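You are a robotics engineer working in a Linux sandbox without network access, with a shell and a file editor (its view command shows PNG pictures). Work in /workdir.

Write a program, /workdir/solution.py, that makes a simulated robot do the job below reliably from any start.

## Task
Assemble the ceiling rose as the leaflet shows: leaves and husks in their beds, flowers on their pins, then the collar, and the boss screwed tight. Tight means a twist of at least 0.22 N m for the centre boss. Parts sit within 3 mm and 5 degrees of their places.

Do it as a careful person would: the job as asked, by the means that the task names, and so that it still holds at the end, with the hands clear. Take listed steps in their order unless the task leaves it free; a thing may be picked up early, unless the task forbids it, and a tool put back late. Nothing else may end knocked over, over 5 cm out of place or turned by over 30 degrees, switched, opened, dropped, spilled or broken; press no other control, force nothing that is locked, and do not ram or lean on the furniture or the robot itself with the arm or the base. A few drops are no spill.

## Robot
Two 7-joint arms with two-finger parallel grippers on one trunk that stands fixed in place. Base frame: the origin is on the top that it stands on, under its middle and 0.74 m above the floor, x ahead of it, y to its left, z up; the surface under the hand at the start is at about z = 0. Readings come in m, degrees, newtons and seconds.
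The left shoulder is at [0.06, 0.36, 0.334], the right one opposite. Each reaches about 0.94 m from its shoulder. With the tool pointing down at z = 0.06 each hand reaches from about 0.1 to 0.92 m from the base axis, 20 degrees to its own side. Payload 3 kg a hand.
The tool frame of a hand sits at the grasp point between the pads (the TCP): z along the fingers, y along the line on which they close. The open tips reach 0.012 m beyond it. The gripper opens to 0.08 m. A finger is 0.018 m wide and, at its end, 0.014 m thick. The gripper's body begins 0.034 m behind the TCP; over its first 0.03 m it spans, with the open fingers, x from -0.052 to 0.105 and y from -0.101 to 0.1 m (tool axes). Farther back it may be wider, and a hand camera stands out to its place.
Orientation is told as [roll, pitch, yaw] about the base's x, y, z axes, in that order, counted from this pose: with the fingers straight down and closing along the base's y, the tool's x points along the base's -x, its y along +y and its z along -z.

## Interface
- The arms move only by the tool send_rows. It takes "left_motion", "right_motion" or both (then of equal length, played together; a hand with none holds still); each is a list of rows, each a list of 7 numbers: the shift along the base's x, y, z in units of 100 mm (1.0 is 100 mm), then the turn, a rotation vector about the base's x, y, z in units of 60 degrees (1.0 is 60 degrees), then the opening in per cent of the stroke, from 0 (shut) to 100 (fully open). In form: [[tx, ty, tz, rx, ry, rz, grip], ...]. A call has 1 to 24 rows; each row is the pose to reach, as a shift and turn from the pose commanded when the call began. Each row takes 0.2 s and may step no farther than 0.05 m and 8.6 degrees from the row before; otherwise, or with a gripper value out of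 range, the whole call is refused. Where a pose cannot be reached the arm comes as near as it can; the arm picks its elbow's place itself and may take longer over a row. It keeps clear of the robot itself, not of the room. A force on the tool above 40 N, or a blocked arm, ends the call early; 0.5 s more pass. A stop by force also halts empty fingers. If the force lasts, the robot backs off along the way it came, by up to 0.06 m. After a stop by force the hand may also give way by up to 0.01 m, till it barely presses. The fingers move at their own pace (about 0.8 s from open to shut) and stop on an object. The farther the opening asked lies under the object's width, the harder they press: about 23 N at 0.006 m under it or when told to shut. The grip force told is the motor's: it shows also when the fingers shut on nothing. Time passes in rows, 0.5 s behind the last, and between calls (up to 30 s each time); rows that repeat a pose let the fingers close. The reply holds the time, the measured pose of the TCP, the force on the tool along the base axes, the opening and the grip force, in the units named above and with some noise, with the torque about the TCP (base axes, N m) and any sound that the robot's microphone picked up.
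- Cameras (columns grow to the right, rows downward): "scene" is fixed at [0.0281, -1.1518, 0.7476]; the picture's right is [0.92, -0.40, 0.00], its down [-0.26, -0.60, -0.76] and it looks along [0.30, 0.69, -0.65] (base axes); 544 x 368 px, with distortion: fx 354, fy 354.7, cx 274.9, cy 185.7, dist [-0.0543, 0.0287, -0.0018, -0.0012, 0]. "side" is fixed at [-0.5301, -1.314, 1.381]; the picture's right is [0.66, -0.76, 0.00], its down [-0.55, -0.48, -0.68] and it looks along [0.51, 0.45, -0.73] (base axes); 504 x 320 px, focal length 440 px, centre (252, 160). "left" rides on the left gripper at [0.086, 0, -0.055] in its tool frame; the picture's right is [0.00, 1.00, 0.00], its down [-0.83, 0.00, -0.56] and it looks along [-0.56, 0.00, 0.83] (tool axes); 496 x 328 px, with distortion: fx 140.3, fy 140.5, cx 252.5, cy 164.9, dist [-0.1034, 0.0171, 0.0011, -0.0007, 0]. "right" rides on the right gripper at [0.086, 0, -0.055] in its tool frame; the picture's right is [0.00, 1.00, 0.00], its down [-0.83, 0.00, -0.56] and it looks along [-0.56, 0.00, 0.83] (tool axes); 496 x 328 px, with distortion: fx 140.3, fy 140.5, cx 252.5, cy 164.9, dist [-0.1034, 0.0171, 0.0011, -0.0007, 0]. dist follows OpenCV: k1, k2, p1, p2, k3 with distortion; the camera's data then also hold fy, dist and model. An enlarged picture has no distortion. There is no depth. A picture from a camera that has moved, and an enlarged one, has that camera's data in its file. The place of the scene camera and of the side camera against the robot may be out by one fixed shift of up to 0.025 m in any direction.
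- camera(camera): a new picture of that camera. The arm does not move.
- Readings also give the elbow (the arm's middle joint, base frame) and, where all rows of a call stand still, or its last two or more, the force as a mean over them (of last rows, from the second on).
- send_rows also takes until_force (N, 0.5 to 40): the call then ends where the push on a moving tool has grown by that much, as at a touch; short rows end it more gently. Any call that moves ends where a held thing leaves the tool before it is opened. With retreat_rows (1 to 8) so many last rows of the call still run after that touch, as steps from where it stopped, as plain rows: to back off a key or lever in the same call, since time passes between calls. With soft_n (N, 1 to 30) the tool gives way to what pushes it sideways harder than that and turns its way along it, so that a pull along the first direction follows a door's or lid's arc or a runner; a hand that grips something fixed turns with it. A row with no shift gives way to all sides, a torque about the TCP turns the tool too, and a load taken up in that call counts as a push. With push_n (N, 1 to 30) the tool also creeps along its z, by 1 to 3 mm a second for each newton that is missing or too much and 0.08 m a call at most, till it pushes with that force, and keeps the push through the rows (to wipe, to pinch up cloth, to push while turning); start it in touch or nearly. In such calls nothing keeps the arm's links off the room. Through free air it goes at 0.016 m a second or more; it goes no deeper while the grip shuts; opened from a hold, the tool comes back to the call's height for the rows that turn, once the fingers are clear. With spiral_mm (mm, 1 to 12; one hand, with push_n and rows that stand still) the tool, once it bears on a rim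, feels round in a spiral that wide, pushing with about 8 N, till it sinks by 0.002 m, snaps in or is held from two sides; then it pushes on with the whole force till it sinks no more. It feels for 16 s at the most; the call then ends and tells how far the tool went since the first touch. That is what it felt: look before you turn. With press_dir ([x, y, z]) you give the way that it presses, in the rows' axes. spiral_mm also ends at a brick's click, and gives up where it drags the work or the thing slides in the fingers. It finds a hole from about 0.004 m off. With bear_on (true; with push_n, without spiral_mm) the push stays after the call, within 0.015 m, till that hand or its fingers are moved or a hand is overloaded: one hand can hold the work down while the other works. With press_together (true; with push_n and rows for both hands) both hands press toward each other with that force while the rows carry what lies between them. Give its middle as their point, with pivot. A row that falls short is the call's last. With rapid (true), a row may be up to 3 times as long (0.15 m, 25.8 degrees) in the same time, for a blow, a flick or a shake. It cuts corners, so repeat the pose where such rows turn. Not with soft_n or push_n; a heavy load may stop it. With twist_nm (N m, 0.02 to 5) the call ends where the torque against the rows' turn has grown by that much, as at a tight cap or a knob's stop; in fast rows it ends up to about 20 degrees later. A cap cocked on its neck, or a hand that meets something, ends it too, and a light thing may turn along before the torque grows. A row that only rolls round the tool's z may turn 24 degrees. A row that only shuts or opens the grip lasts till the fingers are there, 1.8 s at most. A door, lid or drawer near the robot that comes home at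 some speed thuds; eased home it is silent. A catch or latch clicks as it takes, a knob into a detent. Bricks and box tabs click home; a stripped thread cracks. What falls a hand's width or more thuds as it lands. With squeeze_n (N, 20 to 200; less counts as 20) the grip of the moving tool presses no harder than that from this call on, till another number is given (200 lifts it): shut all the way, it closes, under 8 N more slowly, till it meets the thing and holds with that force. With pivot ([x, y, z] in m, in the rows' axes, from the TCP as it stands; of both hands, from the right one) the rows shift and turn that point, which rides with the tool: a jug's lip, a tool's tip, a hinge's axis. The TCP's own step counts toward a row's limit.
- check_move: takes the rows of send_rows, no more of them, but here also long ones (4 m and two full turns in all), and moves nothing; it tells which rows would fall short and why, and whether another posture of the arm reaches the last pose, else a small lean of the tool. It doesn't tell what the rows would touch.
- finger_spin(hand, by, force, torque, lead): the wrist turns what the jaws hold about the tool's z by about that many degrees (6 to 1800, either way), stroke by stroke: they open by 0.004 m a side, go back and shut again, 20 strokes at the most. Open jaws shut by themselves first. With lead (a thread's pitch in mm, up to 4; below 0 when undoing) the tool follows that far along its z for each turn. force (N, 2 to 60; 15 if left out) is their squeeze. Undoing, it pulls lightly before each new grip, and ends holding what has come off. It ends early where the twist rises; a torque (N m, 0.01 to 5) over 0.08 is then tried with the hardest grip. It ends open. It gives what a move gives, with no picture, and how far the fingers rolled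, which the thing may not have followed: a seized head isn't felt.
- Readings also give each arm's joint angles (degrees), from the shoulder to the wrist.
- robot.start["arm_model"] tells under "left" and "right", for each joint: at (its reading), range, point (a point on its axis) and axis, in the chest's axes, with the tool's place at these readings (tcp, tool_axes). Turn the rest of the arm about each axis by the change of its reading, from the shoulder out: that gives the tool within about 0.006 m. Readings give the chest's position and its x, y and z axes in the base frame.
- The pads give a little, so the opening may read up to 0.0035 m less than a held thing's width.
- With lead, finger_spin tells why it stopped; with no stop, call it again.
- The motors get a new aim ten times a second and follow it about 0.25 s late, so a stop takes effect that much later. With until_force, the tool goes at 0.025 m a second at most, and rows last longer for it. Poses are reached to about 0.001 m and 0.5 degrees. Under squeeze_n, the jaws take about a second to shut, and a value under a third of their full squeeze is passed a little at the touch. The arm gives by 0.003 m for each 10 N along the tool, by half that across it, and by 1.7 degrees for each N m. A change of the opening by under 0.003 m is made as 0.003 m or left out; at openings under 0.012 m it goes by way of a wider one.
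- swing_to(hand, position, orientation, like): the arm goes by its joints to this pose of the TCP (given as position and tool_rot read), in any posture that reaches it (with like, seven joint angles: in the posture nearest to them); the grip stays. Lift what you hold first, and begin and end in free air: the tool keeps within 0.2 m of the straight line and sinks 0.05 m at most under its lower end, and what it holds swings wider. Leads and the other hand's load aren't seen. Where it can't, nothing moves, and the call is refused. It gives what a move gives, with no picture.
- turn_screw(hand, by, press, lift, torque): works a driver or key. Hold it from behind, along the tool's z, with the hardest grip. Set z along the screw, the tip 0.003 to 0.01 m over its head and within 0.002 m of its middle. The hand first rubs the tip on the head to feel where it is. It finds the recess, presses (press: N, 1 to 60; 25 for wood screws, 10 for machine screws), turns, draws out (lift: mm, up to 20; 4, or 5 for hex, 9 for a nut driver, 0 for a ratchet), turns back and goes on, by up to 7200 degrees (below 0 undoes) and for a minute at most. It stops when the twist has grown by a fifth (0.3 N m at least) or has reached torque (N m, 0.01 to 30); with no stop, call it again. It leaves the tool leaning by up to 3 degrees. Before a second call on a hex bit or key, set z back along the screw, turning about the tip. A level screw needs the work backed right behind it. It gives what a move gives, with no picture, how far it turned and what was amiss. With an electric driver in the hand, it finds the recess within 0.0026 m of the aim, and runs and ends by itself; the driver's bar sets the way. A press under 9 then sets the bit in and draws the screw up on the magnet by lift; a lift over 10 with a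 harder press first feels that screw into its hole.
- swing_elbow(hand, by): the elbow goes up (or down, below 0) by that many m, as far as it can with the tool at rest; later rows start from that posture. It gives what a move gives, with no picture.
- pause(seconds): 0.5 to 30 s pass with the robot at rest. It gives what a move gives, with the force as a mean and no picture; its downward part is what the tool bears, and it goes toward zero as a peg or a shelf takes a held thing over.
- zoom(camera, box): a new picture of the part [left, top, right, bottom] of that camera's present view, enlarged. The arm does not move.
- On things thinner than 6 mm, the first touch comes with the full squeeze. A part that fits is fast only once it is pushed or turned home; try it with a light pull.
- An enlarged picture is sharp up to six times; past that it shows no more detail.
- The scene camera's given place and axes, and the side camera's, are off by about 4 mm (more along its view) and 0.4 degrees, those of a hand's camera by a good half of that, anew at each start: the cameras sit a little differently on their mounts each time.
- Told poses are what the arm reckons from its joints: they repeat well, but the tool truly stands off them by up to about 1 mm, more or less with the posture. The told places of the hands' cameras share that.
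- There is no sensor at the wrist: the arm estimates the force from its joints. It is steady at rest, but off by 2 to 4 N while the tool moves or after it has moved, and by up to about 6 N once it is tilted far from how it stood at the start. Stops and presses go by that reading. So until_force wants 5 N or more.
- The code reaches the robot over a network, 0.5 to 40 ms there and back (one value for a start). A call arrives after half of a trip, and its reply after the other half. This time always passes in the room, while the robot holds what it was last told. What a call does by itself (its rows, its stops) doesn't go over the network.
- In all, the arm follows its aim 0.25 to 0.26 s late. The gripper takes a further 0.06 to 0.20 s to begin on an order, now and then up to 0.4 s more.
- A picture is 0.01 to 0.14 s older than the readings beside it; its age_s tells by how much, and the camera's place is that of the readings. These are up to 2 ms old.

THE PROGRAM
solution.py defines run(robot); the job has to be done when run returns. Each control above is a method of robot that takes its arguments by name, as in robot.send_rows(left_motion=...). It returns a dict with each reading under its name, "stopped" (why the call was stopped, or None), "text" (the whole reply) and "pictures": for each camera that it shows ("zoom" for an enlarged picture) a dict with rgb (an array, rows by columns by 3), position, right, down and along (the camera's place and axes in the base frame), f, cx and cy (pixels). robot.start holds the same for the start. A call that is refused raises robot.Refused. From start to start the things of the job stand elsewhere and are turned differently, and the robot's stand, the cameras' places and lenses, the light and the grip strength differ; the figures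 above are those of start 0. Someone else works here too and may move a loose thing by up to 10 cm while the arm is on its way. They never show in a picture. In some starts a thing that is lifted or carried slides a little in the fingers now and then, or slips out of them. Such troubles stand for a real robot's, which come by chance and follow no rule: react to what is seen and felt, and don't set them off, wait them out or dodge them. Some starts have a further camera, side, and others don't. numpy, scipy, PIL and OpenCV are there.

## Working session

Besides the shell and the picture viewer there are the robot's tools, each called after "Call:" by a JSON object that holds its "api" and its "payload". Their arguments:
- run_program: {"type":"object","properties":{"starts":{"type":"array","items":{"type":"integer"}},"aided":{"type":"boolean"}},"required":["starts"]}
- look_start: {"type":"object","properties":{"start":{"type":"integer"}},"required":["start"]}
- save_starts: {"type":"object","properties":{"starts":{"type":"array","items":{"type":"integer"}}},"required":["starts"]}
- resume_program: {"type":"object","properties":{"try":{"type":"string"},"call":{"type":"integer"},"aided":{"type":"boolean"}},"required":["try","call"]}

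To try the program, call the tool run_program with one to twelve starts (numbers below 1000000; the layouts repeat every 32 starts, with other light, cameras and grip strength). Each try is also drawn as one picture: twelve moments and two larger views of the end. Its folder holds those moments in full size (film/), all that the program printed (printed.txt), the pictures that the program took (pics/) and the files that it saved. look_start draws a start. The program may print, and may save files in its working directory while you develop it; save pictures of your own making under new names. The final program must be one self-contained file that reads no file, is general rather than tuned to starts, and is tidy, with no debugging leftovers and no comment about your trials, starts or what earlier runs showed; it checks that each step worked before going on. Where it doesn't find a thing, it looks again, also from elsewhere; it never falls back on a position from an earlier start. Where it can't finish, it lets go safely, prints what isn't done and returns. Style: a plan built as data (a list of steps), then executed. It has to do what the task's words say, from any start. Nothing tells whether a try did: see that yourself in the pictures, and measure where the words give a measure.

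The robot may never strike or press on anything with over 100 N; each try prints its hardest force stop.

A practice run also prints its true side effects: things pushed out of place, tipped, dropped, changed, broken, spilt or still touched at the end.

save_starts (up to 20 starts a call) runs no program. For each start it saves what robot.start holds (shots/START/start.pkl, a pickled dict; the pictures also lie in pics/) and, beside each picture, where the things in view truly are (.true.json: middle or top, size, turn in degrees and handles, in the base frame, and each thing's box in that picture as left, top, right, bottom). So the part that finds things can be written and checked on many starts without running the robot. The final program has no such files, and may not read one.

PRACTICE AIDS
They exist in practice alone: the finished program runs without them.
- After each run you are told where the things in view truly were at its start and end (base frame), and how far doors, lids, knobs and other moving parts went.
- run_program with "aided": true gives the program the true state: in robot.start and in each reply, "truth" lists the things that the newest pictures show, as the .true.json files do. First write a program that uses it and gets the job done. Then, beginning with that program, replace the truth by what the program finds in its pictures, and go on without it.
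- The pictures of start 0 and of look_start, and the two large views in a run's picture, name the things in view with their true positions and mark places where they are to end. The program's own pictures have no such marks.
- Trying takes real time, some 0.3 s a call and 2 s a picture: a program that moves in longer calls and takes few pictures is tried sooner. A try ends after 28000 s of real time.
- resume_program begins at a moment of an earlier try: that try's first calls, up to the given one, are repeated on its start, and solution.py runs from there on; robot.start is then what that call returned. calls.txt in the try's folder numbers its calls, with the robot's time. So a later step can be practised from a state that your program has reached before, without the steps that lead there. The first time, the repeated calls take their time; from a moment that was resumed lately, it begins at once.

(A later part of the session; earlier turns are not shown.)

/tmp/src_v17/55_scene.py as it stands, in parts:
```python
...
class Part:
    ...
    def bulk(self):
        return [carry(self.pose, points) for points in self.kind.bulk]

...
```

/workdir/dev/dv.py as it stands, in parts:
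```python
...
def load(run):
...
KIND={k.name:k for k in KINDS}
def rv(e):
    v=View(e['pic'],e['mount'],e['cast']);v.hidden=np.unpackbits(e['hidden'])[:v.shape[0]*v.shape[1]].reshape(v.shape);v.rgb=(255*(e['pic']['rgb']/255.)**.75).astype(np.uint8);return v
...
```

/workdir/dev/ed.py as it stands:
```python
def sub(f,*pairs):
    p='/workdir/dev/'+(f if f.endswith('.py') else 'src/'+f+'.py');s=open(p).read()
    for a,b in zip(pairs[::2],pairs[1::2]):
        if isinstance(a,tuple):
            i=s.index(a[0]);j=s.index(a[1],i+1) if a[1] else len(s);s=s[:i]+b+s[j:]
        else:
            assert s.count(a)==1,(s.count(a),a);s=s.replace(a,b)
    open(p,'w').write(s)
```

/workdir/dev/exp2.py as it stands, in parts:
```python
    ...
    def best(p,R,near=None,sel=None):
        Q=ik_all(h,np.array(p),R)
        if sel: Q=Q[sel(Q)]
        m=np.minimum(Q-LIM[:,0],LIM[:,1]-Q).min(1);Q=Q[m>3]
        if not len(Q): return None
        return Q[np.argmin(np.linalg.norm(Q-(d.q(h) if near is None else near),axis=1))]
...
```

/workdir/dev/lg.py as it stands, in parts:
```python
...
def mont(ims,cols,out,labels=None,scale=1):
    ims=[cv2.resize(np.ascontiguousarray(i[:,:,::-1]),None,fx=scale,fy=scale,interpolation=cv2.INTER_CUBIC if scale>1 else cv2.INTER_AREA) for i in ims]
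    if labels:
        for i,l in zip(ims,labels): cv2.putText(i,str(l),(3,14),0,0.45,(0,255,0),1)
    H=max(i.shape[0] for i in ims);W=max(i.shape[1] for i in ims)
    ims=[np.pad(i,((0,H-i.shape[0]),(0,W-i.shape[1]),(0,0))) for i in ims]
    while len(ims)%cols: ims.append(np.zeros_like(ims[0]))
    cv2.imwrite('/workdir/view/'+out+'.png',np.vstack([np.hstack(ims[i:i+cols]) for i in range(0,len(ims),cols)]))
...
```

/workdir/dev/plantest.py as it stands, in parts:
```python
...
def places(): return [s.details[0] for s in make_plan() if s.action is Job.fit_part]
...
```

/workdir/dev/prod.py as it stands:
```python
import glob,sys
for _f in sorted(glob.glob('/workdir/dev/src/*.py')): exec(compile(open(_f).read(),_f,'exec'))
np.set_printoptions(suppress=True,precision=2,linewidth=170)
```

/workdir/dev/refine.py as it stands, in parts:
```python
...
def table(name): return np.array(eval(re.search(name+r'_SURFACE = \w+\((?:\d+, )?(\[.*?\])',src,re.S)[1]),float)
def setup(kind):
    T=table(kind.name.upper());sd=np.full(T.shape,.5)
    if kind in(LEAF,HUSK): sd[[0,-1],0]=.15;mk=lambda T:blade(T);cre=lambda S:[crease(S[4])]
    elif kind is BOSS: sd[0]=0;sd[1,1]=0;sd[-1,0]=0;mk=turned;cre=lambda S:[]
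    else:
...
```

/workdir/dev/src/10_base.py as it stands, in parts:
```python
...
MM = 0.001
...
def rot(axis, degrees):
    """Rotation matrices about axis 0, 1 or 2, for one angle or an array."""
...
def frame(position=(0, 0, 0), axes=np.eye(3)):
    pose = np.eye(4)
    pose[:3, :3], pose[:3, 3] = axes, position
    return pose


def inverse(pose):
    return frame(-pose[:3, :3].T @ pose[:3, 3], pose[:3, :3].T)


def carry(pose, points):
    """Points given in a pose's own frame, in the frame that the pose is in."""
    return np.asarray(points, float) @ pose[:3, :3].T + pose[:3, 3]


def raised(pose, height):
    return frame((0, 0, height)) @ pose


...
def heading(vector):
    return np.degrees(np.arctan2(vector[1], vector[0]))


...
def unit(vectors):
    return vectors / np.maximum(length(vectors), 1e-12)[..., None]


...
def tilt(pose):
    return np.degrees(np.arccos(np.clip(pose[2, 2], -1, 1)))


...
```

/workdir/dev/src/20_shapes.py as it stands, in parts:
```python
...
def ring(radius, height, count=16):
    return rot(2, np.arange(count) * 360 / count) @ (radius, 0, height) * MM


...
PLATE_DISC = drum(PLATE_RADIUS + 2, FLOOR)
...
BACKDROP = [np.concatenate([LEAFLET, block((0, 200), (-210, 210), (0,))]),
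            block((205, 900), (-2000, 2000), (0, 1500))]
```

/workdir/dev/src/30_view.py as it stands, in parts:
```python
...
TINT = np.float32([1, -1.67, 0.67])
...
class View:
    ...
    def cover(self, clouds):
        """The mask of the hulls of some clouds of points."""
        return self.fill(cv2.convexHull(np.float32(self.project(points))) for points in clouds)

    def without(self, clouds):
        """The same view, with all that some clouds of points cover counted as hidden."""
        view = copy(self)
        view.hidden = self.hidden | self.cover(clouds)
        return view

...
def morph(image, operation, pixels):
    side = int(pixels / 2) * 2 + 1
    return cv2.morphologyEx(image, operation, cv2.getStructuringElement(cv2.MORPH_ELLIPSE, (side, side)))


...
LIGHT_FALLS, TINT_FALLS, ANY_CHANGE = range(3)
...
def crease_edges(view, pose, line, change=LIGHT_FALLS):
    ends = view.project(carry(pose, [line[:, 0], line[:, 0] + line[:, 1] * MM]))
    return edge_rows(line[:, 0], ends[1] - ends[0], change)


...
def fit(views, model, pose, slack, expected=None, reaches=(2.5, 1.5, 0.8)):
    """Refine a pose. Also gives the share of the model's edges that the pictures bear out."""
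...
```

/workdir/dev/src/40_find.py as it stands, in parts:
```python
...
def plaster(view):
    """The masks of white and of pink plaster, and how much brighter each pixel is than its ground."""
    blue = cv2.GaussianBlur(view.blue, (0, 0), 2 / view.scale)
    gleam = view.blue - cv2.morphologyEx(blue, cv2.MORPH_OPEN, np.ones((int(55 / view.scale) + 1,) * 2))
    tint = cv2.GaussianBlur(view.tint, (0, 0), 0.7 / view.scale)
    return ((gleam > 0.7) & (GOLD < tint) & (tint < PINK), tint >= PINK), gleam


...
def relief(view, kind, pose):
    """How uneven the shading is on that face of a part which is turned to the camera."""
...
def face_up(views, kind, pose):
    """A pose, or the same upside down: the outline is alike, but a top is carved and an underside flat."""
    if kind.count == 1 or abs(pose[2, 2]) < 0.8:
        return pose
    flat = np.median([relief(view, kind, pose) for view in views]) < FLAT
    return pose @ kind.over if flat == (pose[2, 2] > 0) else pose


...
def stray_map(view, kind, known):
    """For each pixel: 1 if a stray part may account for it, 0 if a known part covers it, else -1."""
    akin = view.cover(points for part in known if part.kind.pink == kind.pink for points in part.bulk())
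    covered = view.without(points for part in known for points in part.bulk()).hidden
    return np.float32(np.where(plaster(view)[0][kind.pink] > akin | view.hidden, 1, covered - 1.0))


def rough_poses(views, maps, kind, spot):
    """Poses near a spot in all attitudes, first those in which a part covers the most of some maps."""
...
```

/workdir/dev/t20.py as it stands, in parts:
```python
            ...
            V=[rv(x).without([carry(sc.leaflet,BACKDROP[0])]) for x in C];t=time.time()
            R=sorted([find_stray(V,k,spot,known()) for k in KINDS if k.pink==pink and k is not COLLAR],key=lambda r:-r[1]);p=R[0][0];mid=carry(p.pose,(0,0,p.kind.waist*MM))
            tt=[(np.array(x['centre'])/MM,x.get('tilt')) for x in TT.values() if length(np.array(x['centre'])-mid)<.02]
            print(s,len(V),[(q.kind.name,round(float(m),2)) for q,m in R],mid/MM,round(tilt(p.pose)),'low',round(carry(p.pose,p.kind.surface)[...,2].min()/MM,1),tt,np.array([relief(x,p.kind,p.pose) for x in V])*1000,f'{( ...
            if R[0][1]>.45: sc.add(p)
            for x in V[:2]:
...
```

View /workdir/view/a.png

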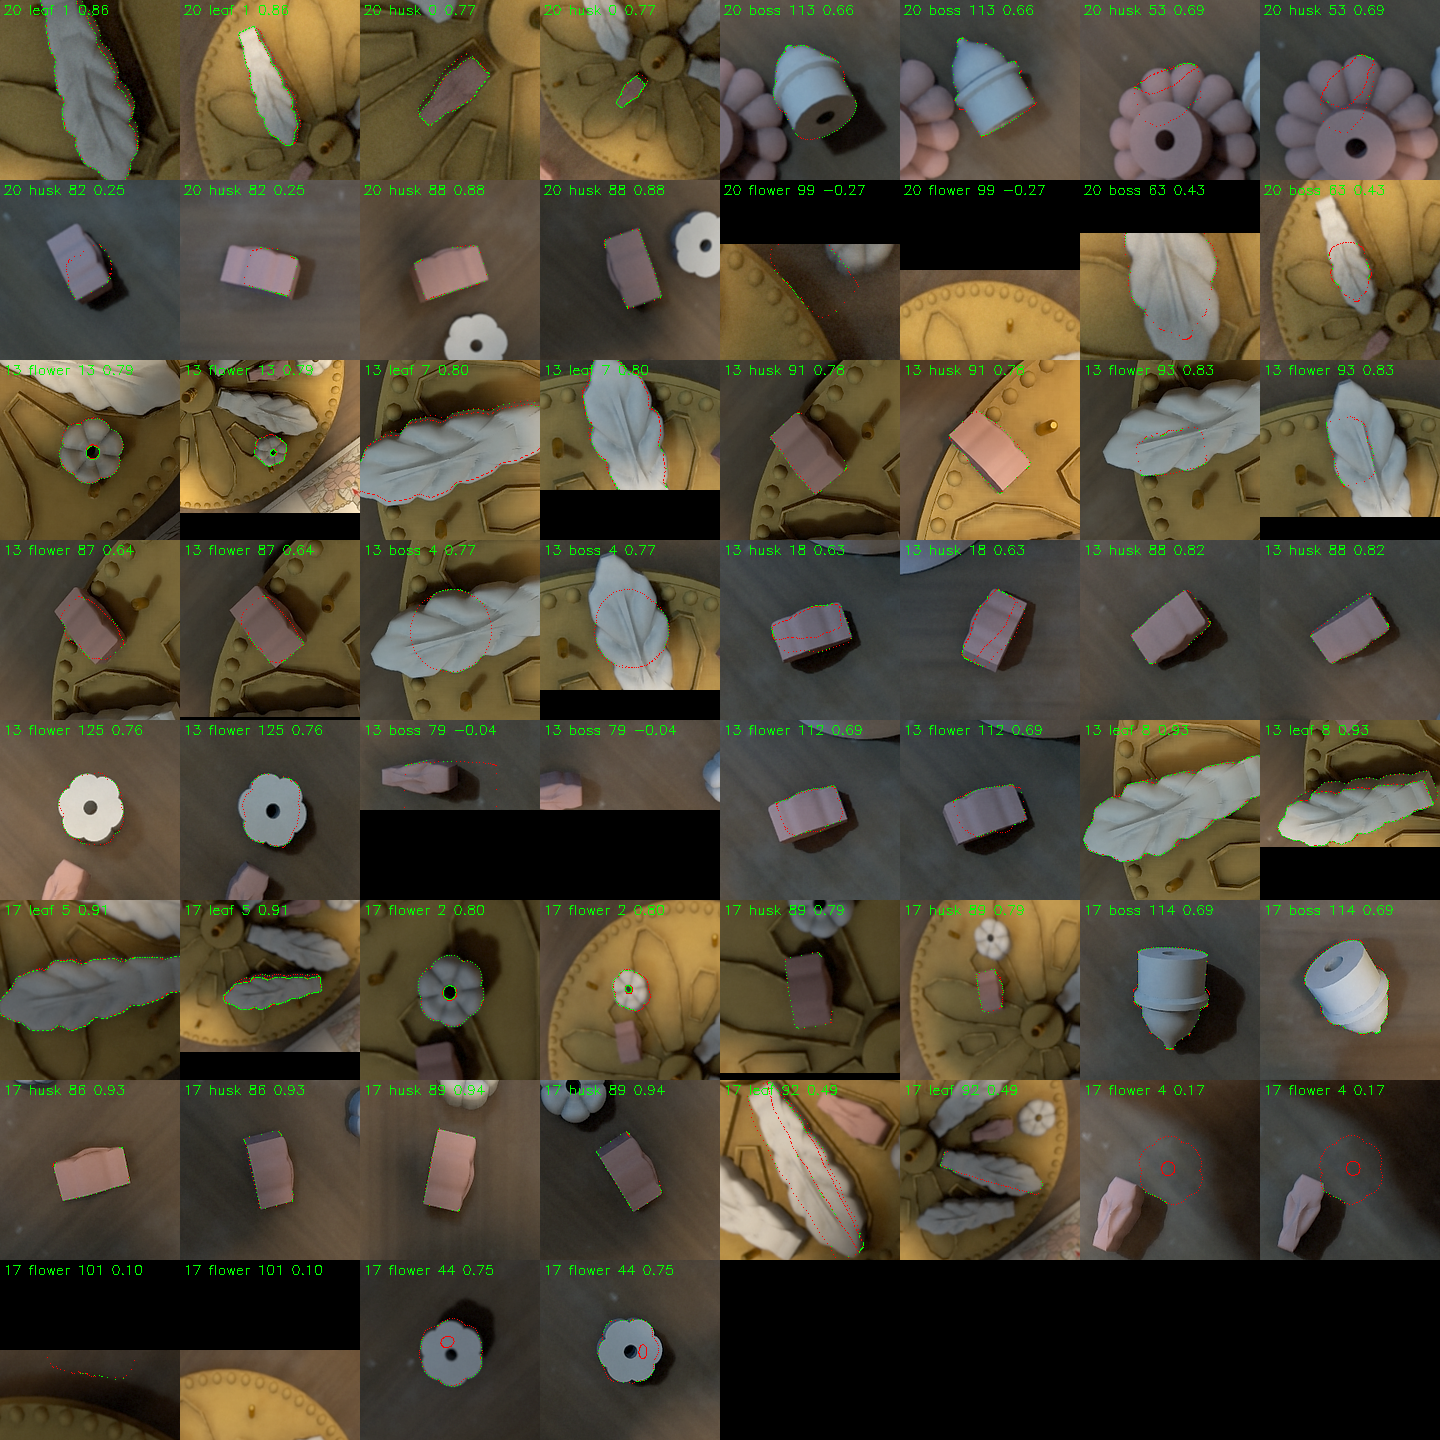

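```bash
cd /workdir/dev; export OMP_NUM_THREADS=1; cat > t21.py <<'E'
from dv import *
import glob
D=[]
for run in sorted(glob.glob('../runs/01[78]_*')):
    run=run.split('/')[-1];L=load(run)
    for e in L:
        if not (e['tag'].startswith('note_part') or 'views_of' in e['tag'] or e['tag'].startswith('seat')): continue
        v=rv(e);lg=np.log(v.colours)
        def add(k,m):
            if m.sum()>30: D.append((run+e['side'][0],k,*np.median(lg[m>0],axis=0),e['cast']))
        for t in e['truth']:
            if 'plaster' in t['name'] and t['centre'][2]<.04:
                m=v.cover([ring(4,7)+t['centre']])>(v.hidden|(v.cover(Part(KIND[e['load'][0]],e['tool']@e['load'][1]).bulk()) if e['load'] else 0));add(1 if 'husk' in t['name'] else 0,m)
        pl=v.cover([carry(e['plate'],PLATE_DISC)]);w=v.without([carry(e['plate'],PLATE_DISC),carry(e['leaflet'],BACKDROP[0])]).hidden==0
        if w.mean()>.3: add(2,w)
        if pl.mean()>.3: m=pl>v.hidden;add(3,m&(v.tint<np.percentile(v.tint[m],40)))
pickle.dump(D,open('/tmp/D.pkl','wb'))
E
python t21.py; cat > t22.py <<'E'
from dv import *
import matplotlib;matplotlib.use('Agg')
E
python - <<'E'
from dv import *
D=pickle.load(open('/tmp/D.pkl','rb'));R=sorted({d[0] for d in D});ims=[]
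for r in R[2:]:
    A=np.array([d[1:] for d in D if d[0]==r]);im=np.zeros((220,240,3),np.uint8)
    for t in (-.18,0,.14): cv2.line(im,(0,int(100-t*250)),(240,int(100-t*250)),(70,70,70))
    for k,a,b,c,cast in A: cv2.circle(im,(int(70+(a-c)*110),int(100-(np.dot((a,b,c),TINT)-cast)*250)),1,[(255,255,255),(255,80,160),(60,140,255),(255,220,0)][int(k)],-1)
    ims.append(im)
mont(ims,6,'a',R[2:])
E
```

```text
(no output)
```

View /workdir/view/a.png

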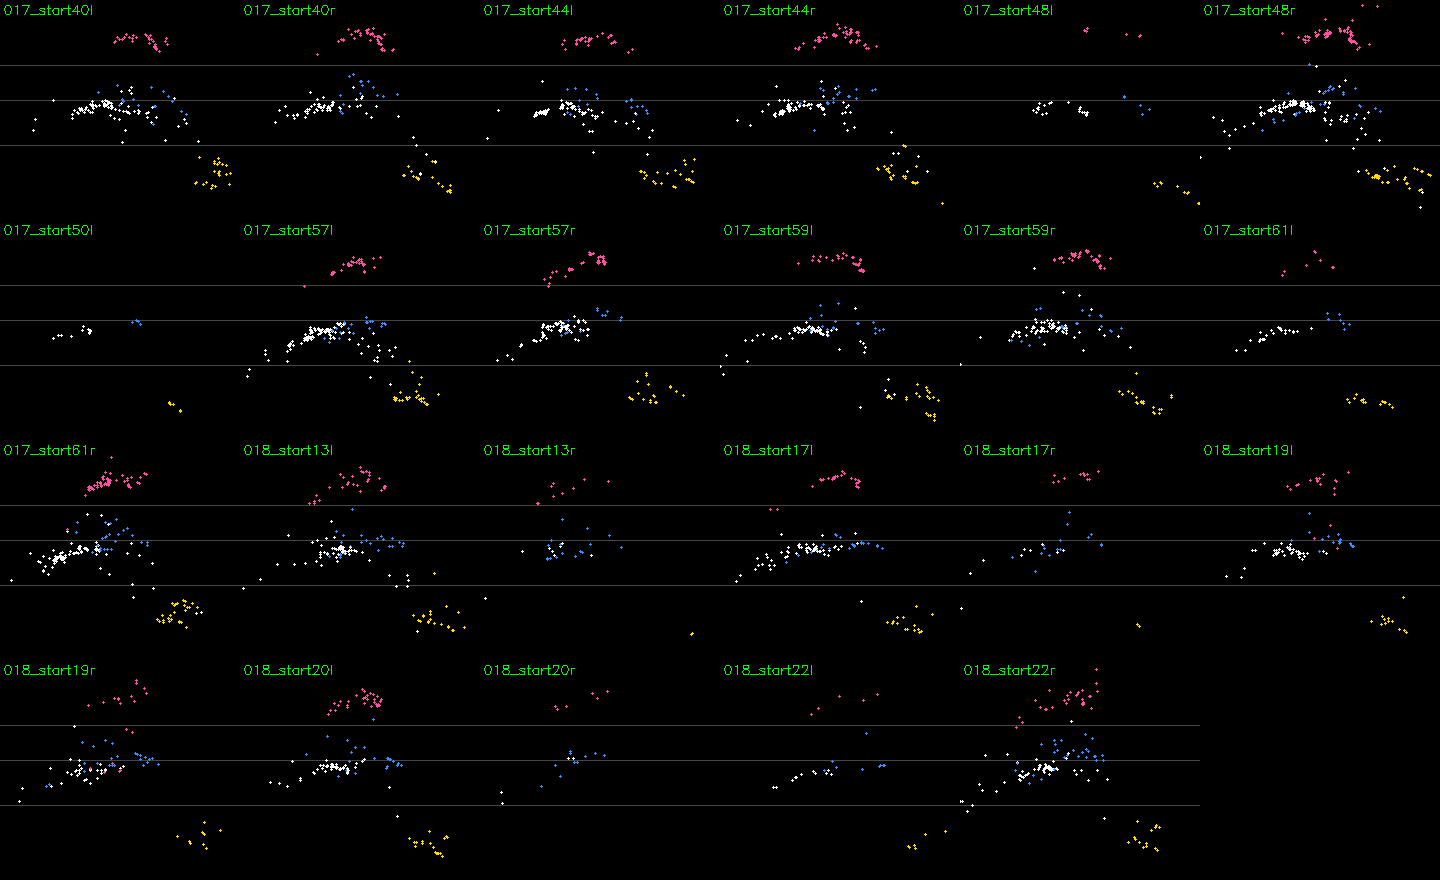

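```bash
cd /workdir/dev; export OMP_NUM_THREADS=1; python - <<'E'
from ed import sub
sub('30_view','''        self.tint = np.log(rgb) @ TINT - np.float32(cast)
''','''        skylight = np.maximum(np.log(rgb[..., 2] / rgb[..., 0]) + 0.4, 0)
        self.tint = np.float32(np.log(rgb) @ TINT + 0.2 * skylight - cast)
''',
'''    @cached_property
    def scale''','''    def facing(self, pose):
        """1 if the camera looks straight at a thing's top, down to -1 at its underside."""
        return unit(carry(inverse(pose), self.pose[:3, 3]))[2]

    @cached_property
    def scale''',
('    if unit(carry(inverse(pose), view.pose','    return np.concatenate(edges)'),'''    if view.facing(pose) > 0.35:
        edges += [crease_edges(view, pose, line, ANY_CHANGE) for line in kind.creases]
        edges += [crease_edges(view, pose, line) for line in kind.holes]
    elif view.facing(pose) < -0.35:
        edges += [crease_edges(view, pose, line * (1, -1, 0)) for line in kind.holes]
''')
sub('40_find','FLAT = 0.011','FLAT = 0.009','(carry(inverse(pose), view.pose[:3, 3])[2] > 0)','(view.facing(pose) > 0)',
('    if kind.count == 1 or abs','\n\ndef find_again'),'''    wrong = [(relief(view, kind, pose) < FLAT) == (view.facing(pose) > 0)
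             for view in views if abs(view.facing(pose)) > 0.6]
    return pose @ kind.over if kind.count > 1 and 2 * sum(wrong) > len(wrong) else pose
''',
'''            if np.percentile(gleam[enclosed], 70) > 0.6 and inside[enclosed].all() and mask[enclosed].mean() > 0.83:''',
'''            solid = mask[enclosed].mean() > 0.83 and enclosed.sum() * view.scale ** 2 > 90
            if solid and inside[enclosed].all() and np.percentile(gleam[enclosed], 70) > 0.6:''',
'''        axes, scores = rot(2, yaw) @ rot(1, lean) @ rot(2, roll), 0
''','''        axes = rot(2, yaw) @ rot(1, lean) @ rot(2, roll)
        scores = np.where(places[:, 2] + (body @ axes[2]).min() > -4 * MM, 0, -np.inf)
''',
('def find_stray','def boss_height'),'''def mismatch(view, image, points):
    """How badly the outline of some points agrees with a stray map; 0 at best."""
    outline = view.cover([points]) > 0
    if not outline.any():
        return 1
    labels = cv2.connectedComponents(morph(np.uint8(image > 0), cv2.MORPH_OPEN, 5 / view.scale))[1]
    beyond = np.isin(labels, labels[outline]) & (labels > 0) & ~outline
    return ((image[outline] < 0).mean() + 0.5 * min(beyond.sum() / outline.sum(), 1)
            + 2 * max(0.3 - (image[outline] > 0).mean(), 0))


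def find_stray(views, kind, spot, known):
    """The part that lies near a spot in any attitude, and how well several views bear that out."""
    model, maps = partial(part_edges, kind), [stray_map(view, kind, known) for view in views]
    views = [view.without([]) for view in views]
    for view, image in zip(views, maps):
        view.hidden |= morph(np.uint8(image == 0), cv2.MORPH_ERODE, 4 / view.scale)
    found = []
    for guess in rough_poses(views, maps, kind, spot)[:80]:
        pose, share = fit(views, model, guess, (9, 9, 9, 20, 20, 20), reaches=(4, 3, 2, 1.2, 0.8))
        points = carry(pose, kind.surface).reshape(-1, 3)
        sunk = max(-points[:, 2].min() / MM - 2, 0)
        found.append((share - 0.04 * sunk - np.mean([mismatch(*seen, points) for seen in zip(views, maps)]), pose))
    merit, pose = max(found, key=lambda entry: entry[0])
    return Part(kind, face_up(views, kind, pose)).grounded(), merit


''')
sub('55_scene','''    def skin(self):''','''    def askew(self):
        """Whether it lies otherwise than upright on the table."""
        return tilt(self.pose) > 1 or self.pose[2, 3] > MM

    def grounded(self):
        """The part set exactly on the table, and upright, as far as it nearly lies so."""
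        height = carry(self.pose, self.kind.surface)[..., 2].min()
        if height > 5 * MM:
            return self
        flat = frame(self.pose[:3, 3] * (1, 1, 0), rot(2, heading(self.pose[:, 0])))
        level = np.ptp(carry(self.pose, self.kind.surface[1])[:, 2]) < 7 * MM and tilt(self.pose) < 90
        return Part(self.kind, flat if level else raised(self.pose, -height))

    def skin(self):''')
E
sed -i 's/ and k is not COLLAR//; s/R\[0\]\[1\]>.45/R[0][1]>.4/' t20.py
(python t20.py a 20 13 17 > /tmp/a.txt 2>&1 & python t20.py b 22 19 > /tmp/b.txt 2>&1; wait); cat /tmp/a.txt /tmp/b.txt | sed 's/array//g'
```

```text
20 3 [('leaf', 0.85), ('boss', -0.11), ('flower', -0.17)] [266. 180.  35.] 1 low 25.3 [(([266., 179.,  36.]), 0)] [34. 17. 14.] 8s
20 3 [('husk', 0.76), ('collar', -0.49)] [342. 136.  32.] 1 low 21.4 [(([342., 135.,  33.]), 0)] [23. 15. 12.] 7s
20 2 [('boss', 0.64), ('leaf', 0.31), ('flower', 0.1)] [ 301. -172.   19.] 113 low 0.0 [] [96. inf] 6s
20 2 [('husk', 0.74), ('collar', -0.58)] [ 197. -306.    9.] 81 low 0.0 [] [inf inf] 5s
20 2 [('husk', 0.87), ('collar', -0.58)] [498. -75.  12.] 86 low 0.0 [(([498., -75.,   8.]), 90)] [inf inf] 5s
13 3 [('flower', 0.79), ('boss', 0.28), ('leaf', 0.25)] [462.  99.  32.] 13 low 20.5 [(([461.,  99.,  33.]), 12)] [92. 66. 24.] 8s
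13 3 [('leaf', 0.79), ('boss', -0.1), ('flower', -0.19)] [268.   9.  30.] 6 low 15.7 [] [30. 26. 26.] 8s
13 3 [('husk', 0.77), ('collar', -0.58)] [220.  57.  29.] 91 low 21.2 [] [inf 10. 35.] 8s
13 3 [('husk', 0.52), ('collar', -0.79)] [ 161. -303.    8.] 90 low 0.0 [(([ 161., -303.,    8.]), 90)] [inf inf inf] 7s
13 2 [('husk', 0.73), ('collar', -0.51)] [ 160. -165.    8.] 89 low 0.0 [(([ 160., -165.,    8.]), 90)] [102.  inf] 5s
13 3 [('flower', 0.15), ('boss', -0.69), ('leaf', -0.81)] [ 160. -298.   17.] 86 low 0.0 [(([ 161., -303.,    8.]), 90)] [inf inf inf] 7s
17 3 [('leaf', 0.9), ('boss', -0.11), ('flower', -0.14)] [442.  73.  35.] 5 low 24.4 [] [30. 20. 13.] 7s
17 3 [('flower', 0.78), ('boss', -0.01), ('leaf', -0.07)] [265. 108.  34.] 1 low 25.5 [(([265., 109.,  34.]), 0)] [90. 35. 39.] 7s
17 3 [('husk', 0.77), ('collar', -0.2)] [294.  72.  37.] 89 low 22.2 [(([294.,  73.,  34.]), 90)] [inf inf inf] 7s
17 [251. -32.  20.] False no views [ 7. 62.]
17 2 [('boss', 0.69), ('flower', 0.03), ('leaf', -0.14)] [ 230. -247.   19.] 114 low 0.0 [] [26. 26.] 5s
17 2 [('husk', 0.93), ('collar', -0.7)] [ 544. -274.    8.] 86 low 0.0 [(([ 544., -275.,    8.]), 90)] [inf inf] 5s
17 2 [('husk', 0.94), ('collar', -0.42)] [ 489. -201.    8.] 89 low 0.0 [(([ 489., -201.,    8.]), 90)] [inf inf] 4s
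17 2 [('leaf', -0.21), ('boss', -0.21), ('flower', -0.4)] [  93. -188.   48.] 114 low 0.0 [] [32. 19.] 5s
22 3 [('leaf', 0.75), ('boss', -0.07), ('flower', -0.31)] [390. -15.  35.] 165 low 22.5 [(([389., -15.,  36.]), 180)] [10.  5.  6.] 8s
22 3 [('flower', 0.15), ('leaf', -0.24), ('boss', -0.39)] [ 387. -128.   39.] 84 low 21.9 [] [inf 11.  5.] 7s
22 3 [('flower', 0.79), ('boss', 0.06), ('leaf', -0.01)] [ 287. -146.   31.] 169 low 20.1 [(([ 288., -146.,   32.]), 171)] [7. 3. 4.] 8s
22 3 [('husk', 0.66), ('collar', -0.35)] [ 383. -220.   32.] 115 low 15.9 [(([ 385., -221.,   32.]), 90)] [inf inf inf] 7s
22 [ 237. -214.   20.] False no views [ 3. 26.]
22 2 [('husk', 0.71), ('collar', -0.94)] [ 177. -524.    8.] 88 low 0.0 [(([ 177., -525.,    8.]), 90)] [inf inf] 5s
22 2 [('husk', 0.69), ('collar', -0.53)] [ 451. -430.    8.] 90 low 0.0 [] [inf inf] 5s
22 2 [('husk', 0.9), ('collar', -1.18)] [ 385. -428.   19.] 89 low 0.0 [(([ 384., -428.,   19.]), 90)] [36. 11.] 5s
19 2 [('flower', 0.76), ('boss', 0.52), ('leaf', 0.35)] [497. -49.  18.] 51 low 0.0 [(([497., -48.,  16.]), 49)] [112. 109.] 6s
19 2 [('boss', 0.73), ('flower', 0.06), ('leaf', -0.1)] [ 297. -199.   19.] 85 low 0.0 [] [10. inf] 6s
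19 3 [('leaf', 0.85), ('boss', 0.04), ('flower', -0.14)] [285. -95.  44.] 15 low 20.8 [] [21. 26. 20.] 8s
19 3 [('husk', 0.71), ('collar', -0.21)] [323. -68.  34.] 113 low 17.2 [(([323., -66.,  36.]), 90)] [10. inf 24.] 6s
19 2 [('flower', 0.31), ('leaf', -0.65), ('boss', -0.76)] [ 147. -583.   17.] 89 low 0.0 [(([ 147., -584.,   15.]), 90)] [inf 25.] 5s
19 2 [('husk', 0.92), ('collar', -0.43)] [ 227. -421.   16.] 91 low 0.0 [(([ 227., -422.,   17.]), 92)] [inf inf] 5s
19 2 [('husk', 0.57), ('collar', -0.63)] [ 487. -216.    9.] 87 low 0.0 [] [inf 32.] 4s
```

```bash
cd /workdir/dev; export OMP_NUM_THREADS=1; cat > t22.py <<'E'
from dv import *
ims=[];lab=[]
for s,i in ((19,77),(19,78),(13,66),(13,67),(19,83),(22,64),(22,81),(13,68),(20,65)):
    e=load(f'018_start{s}')[i];v=rv(e);(w,p),g=plaster(v);im=v.rgb.copy()
    for m,c in ((w,(0,255,0)),(p,(255,0,0))): cv2.drawContours(im,cv2.findContours(np.uint8(m),cv2.RETR_LIST,cv2.CHAIN_APPROX_NONE)[0],-1,c,1)
    ims.append(im);lab.append(f'{s}:{i} {np.median(v.tint):.2f}')
mont(ims,3,'a',lab)
E
python t22.py
```

```text
(no output)
```

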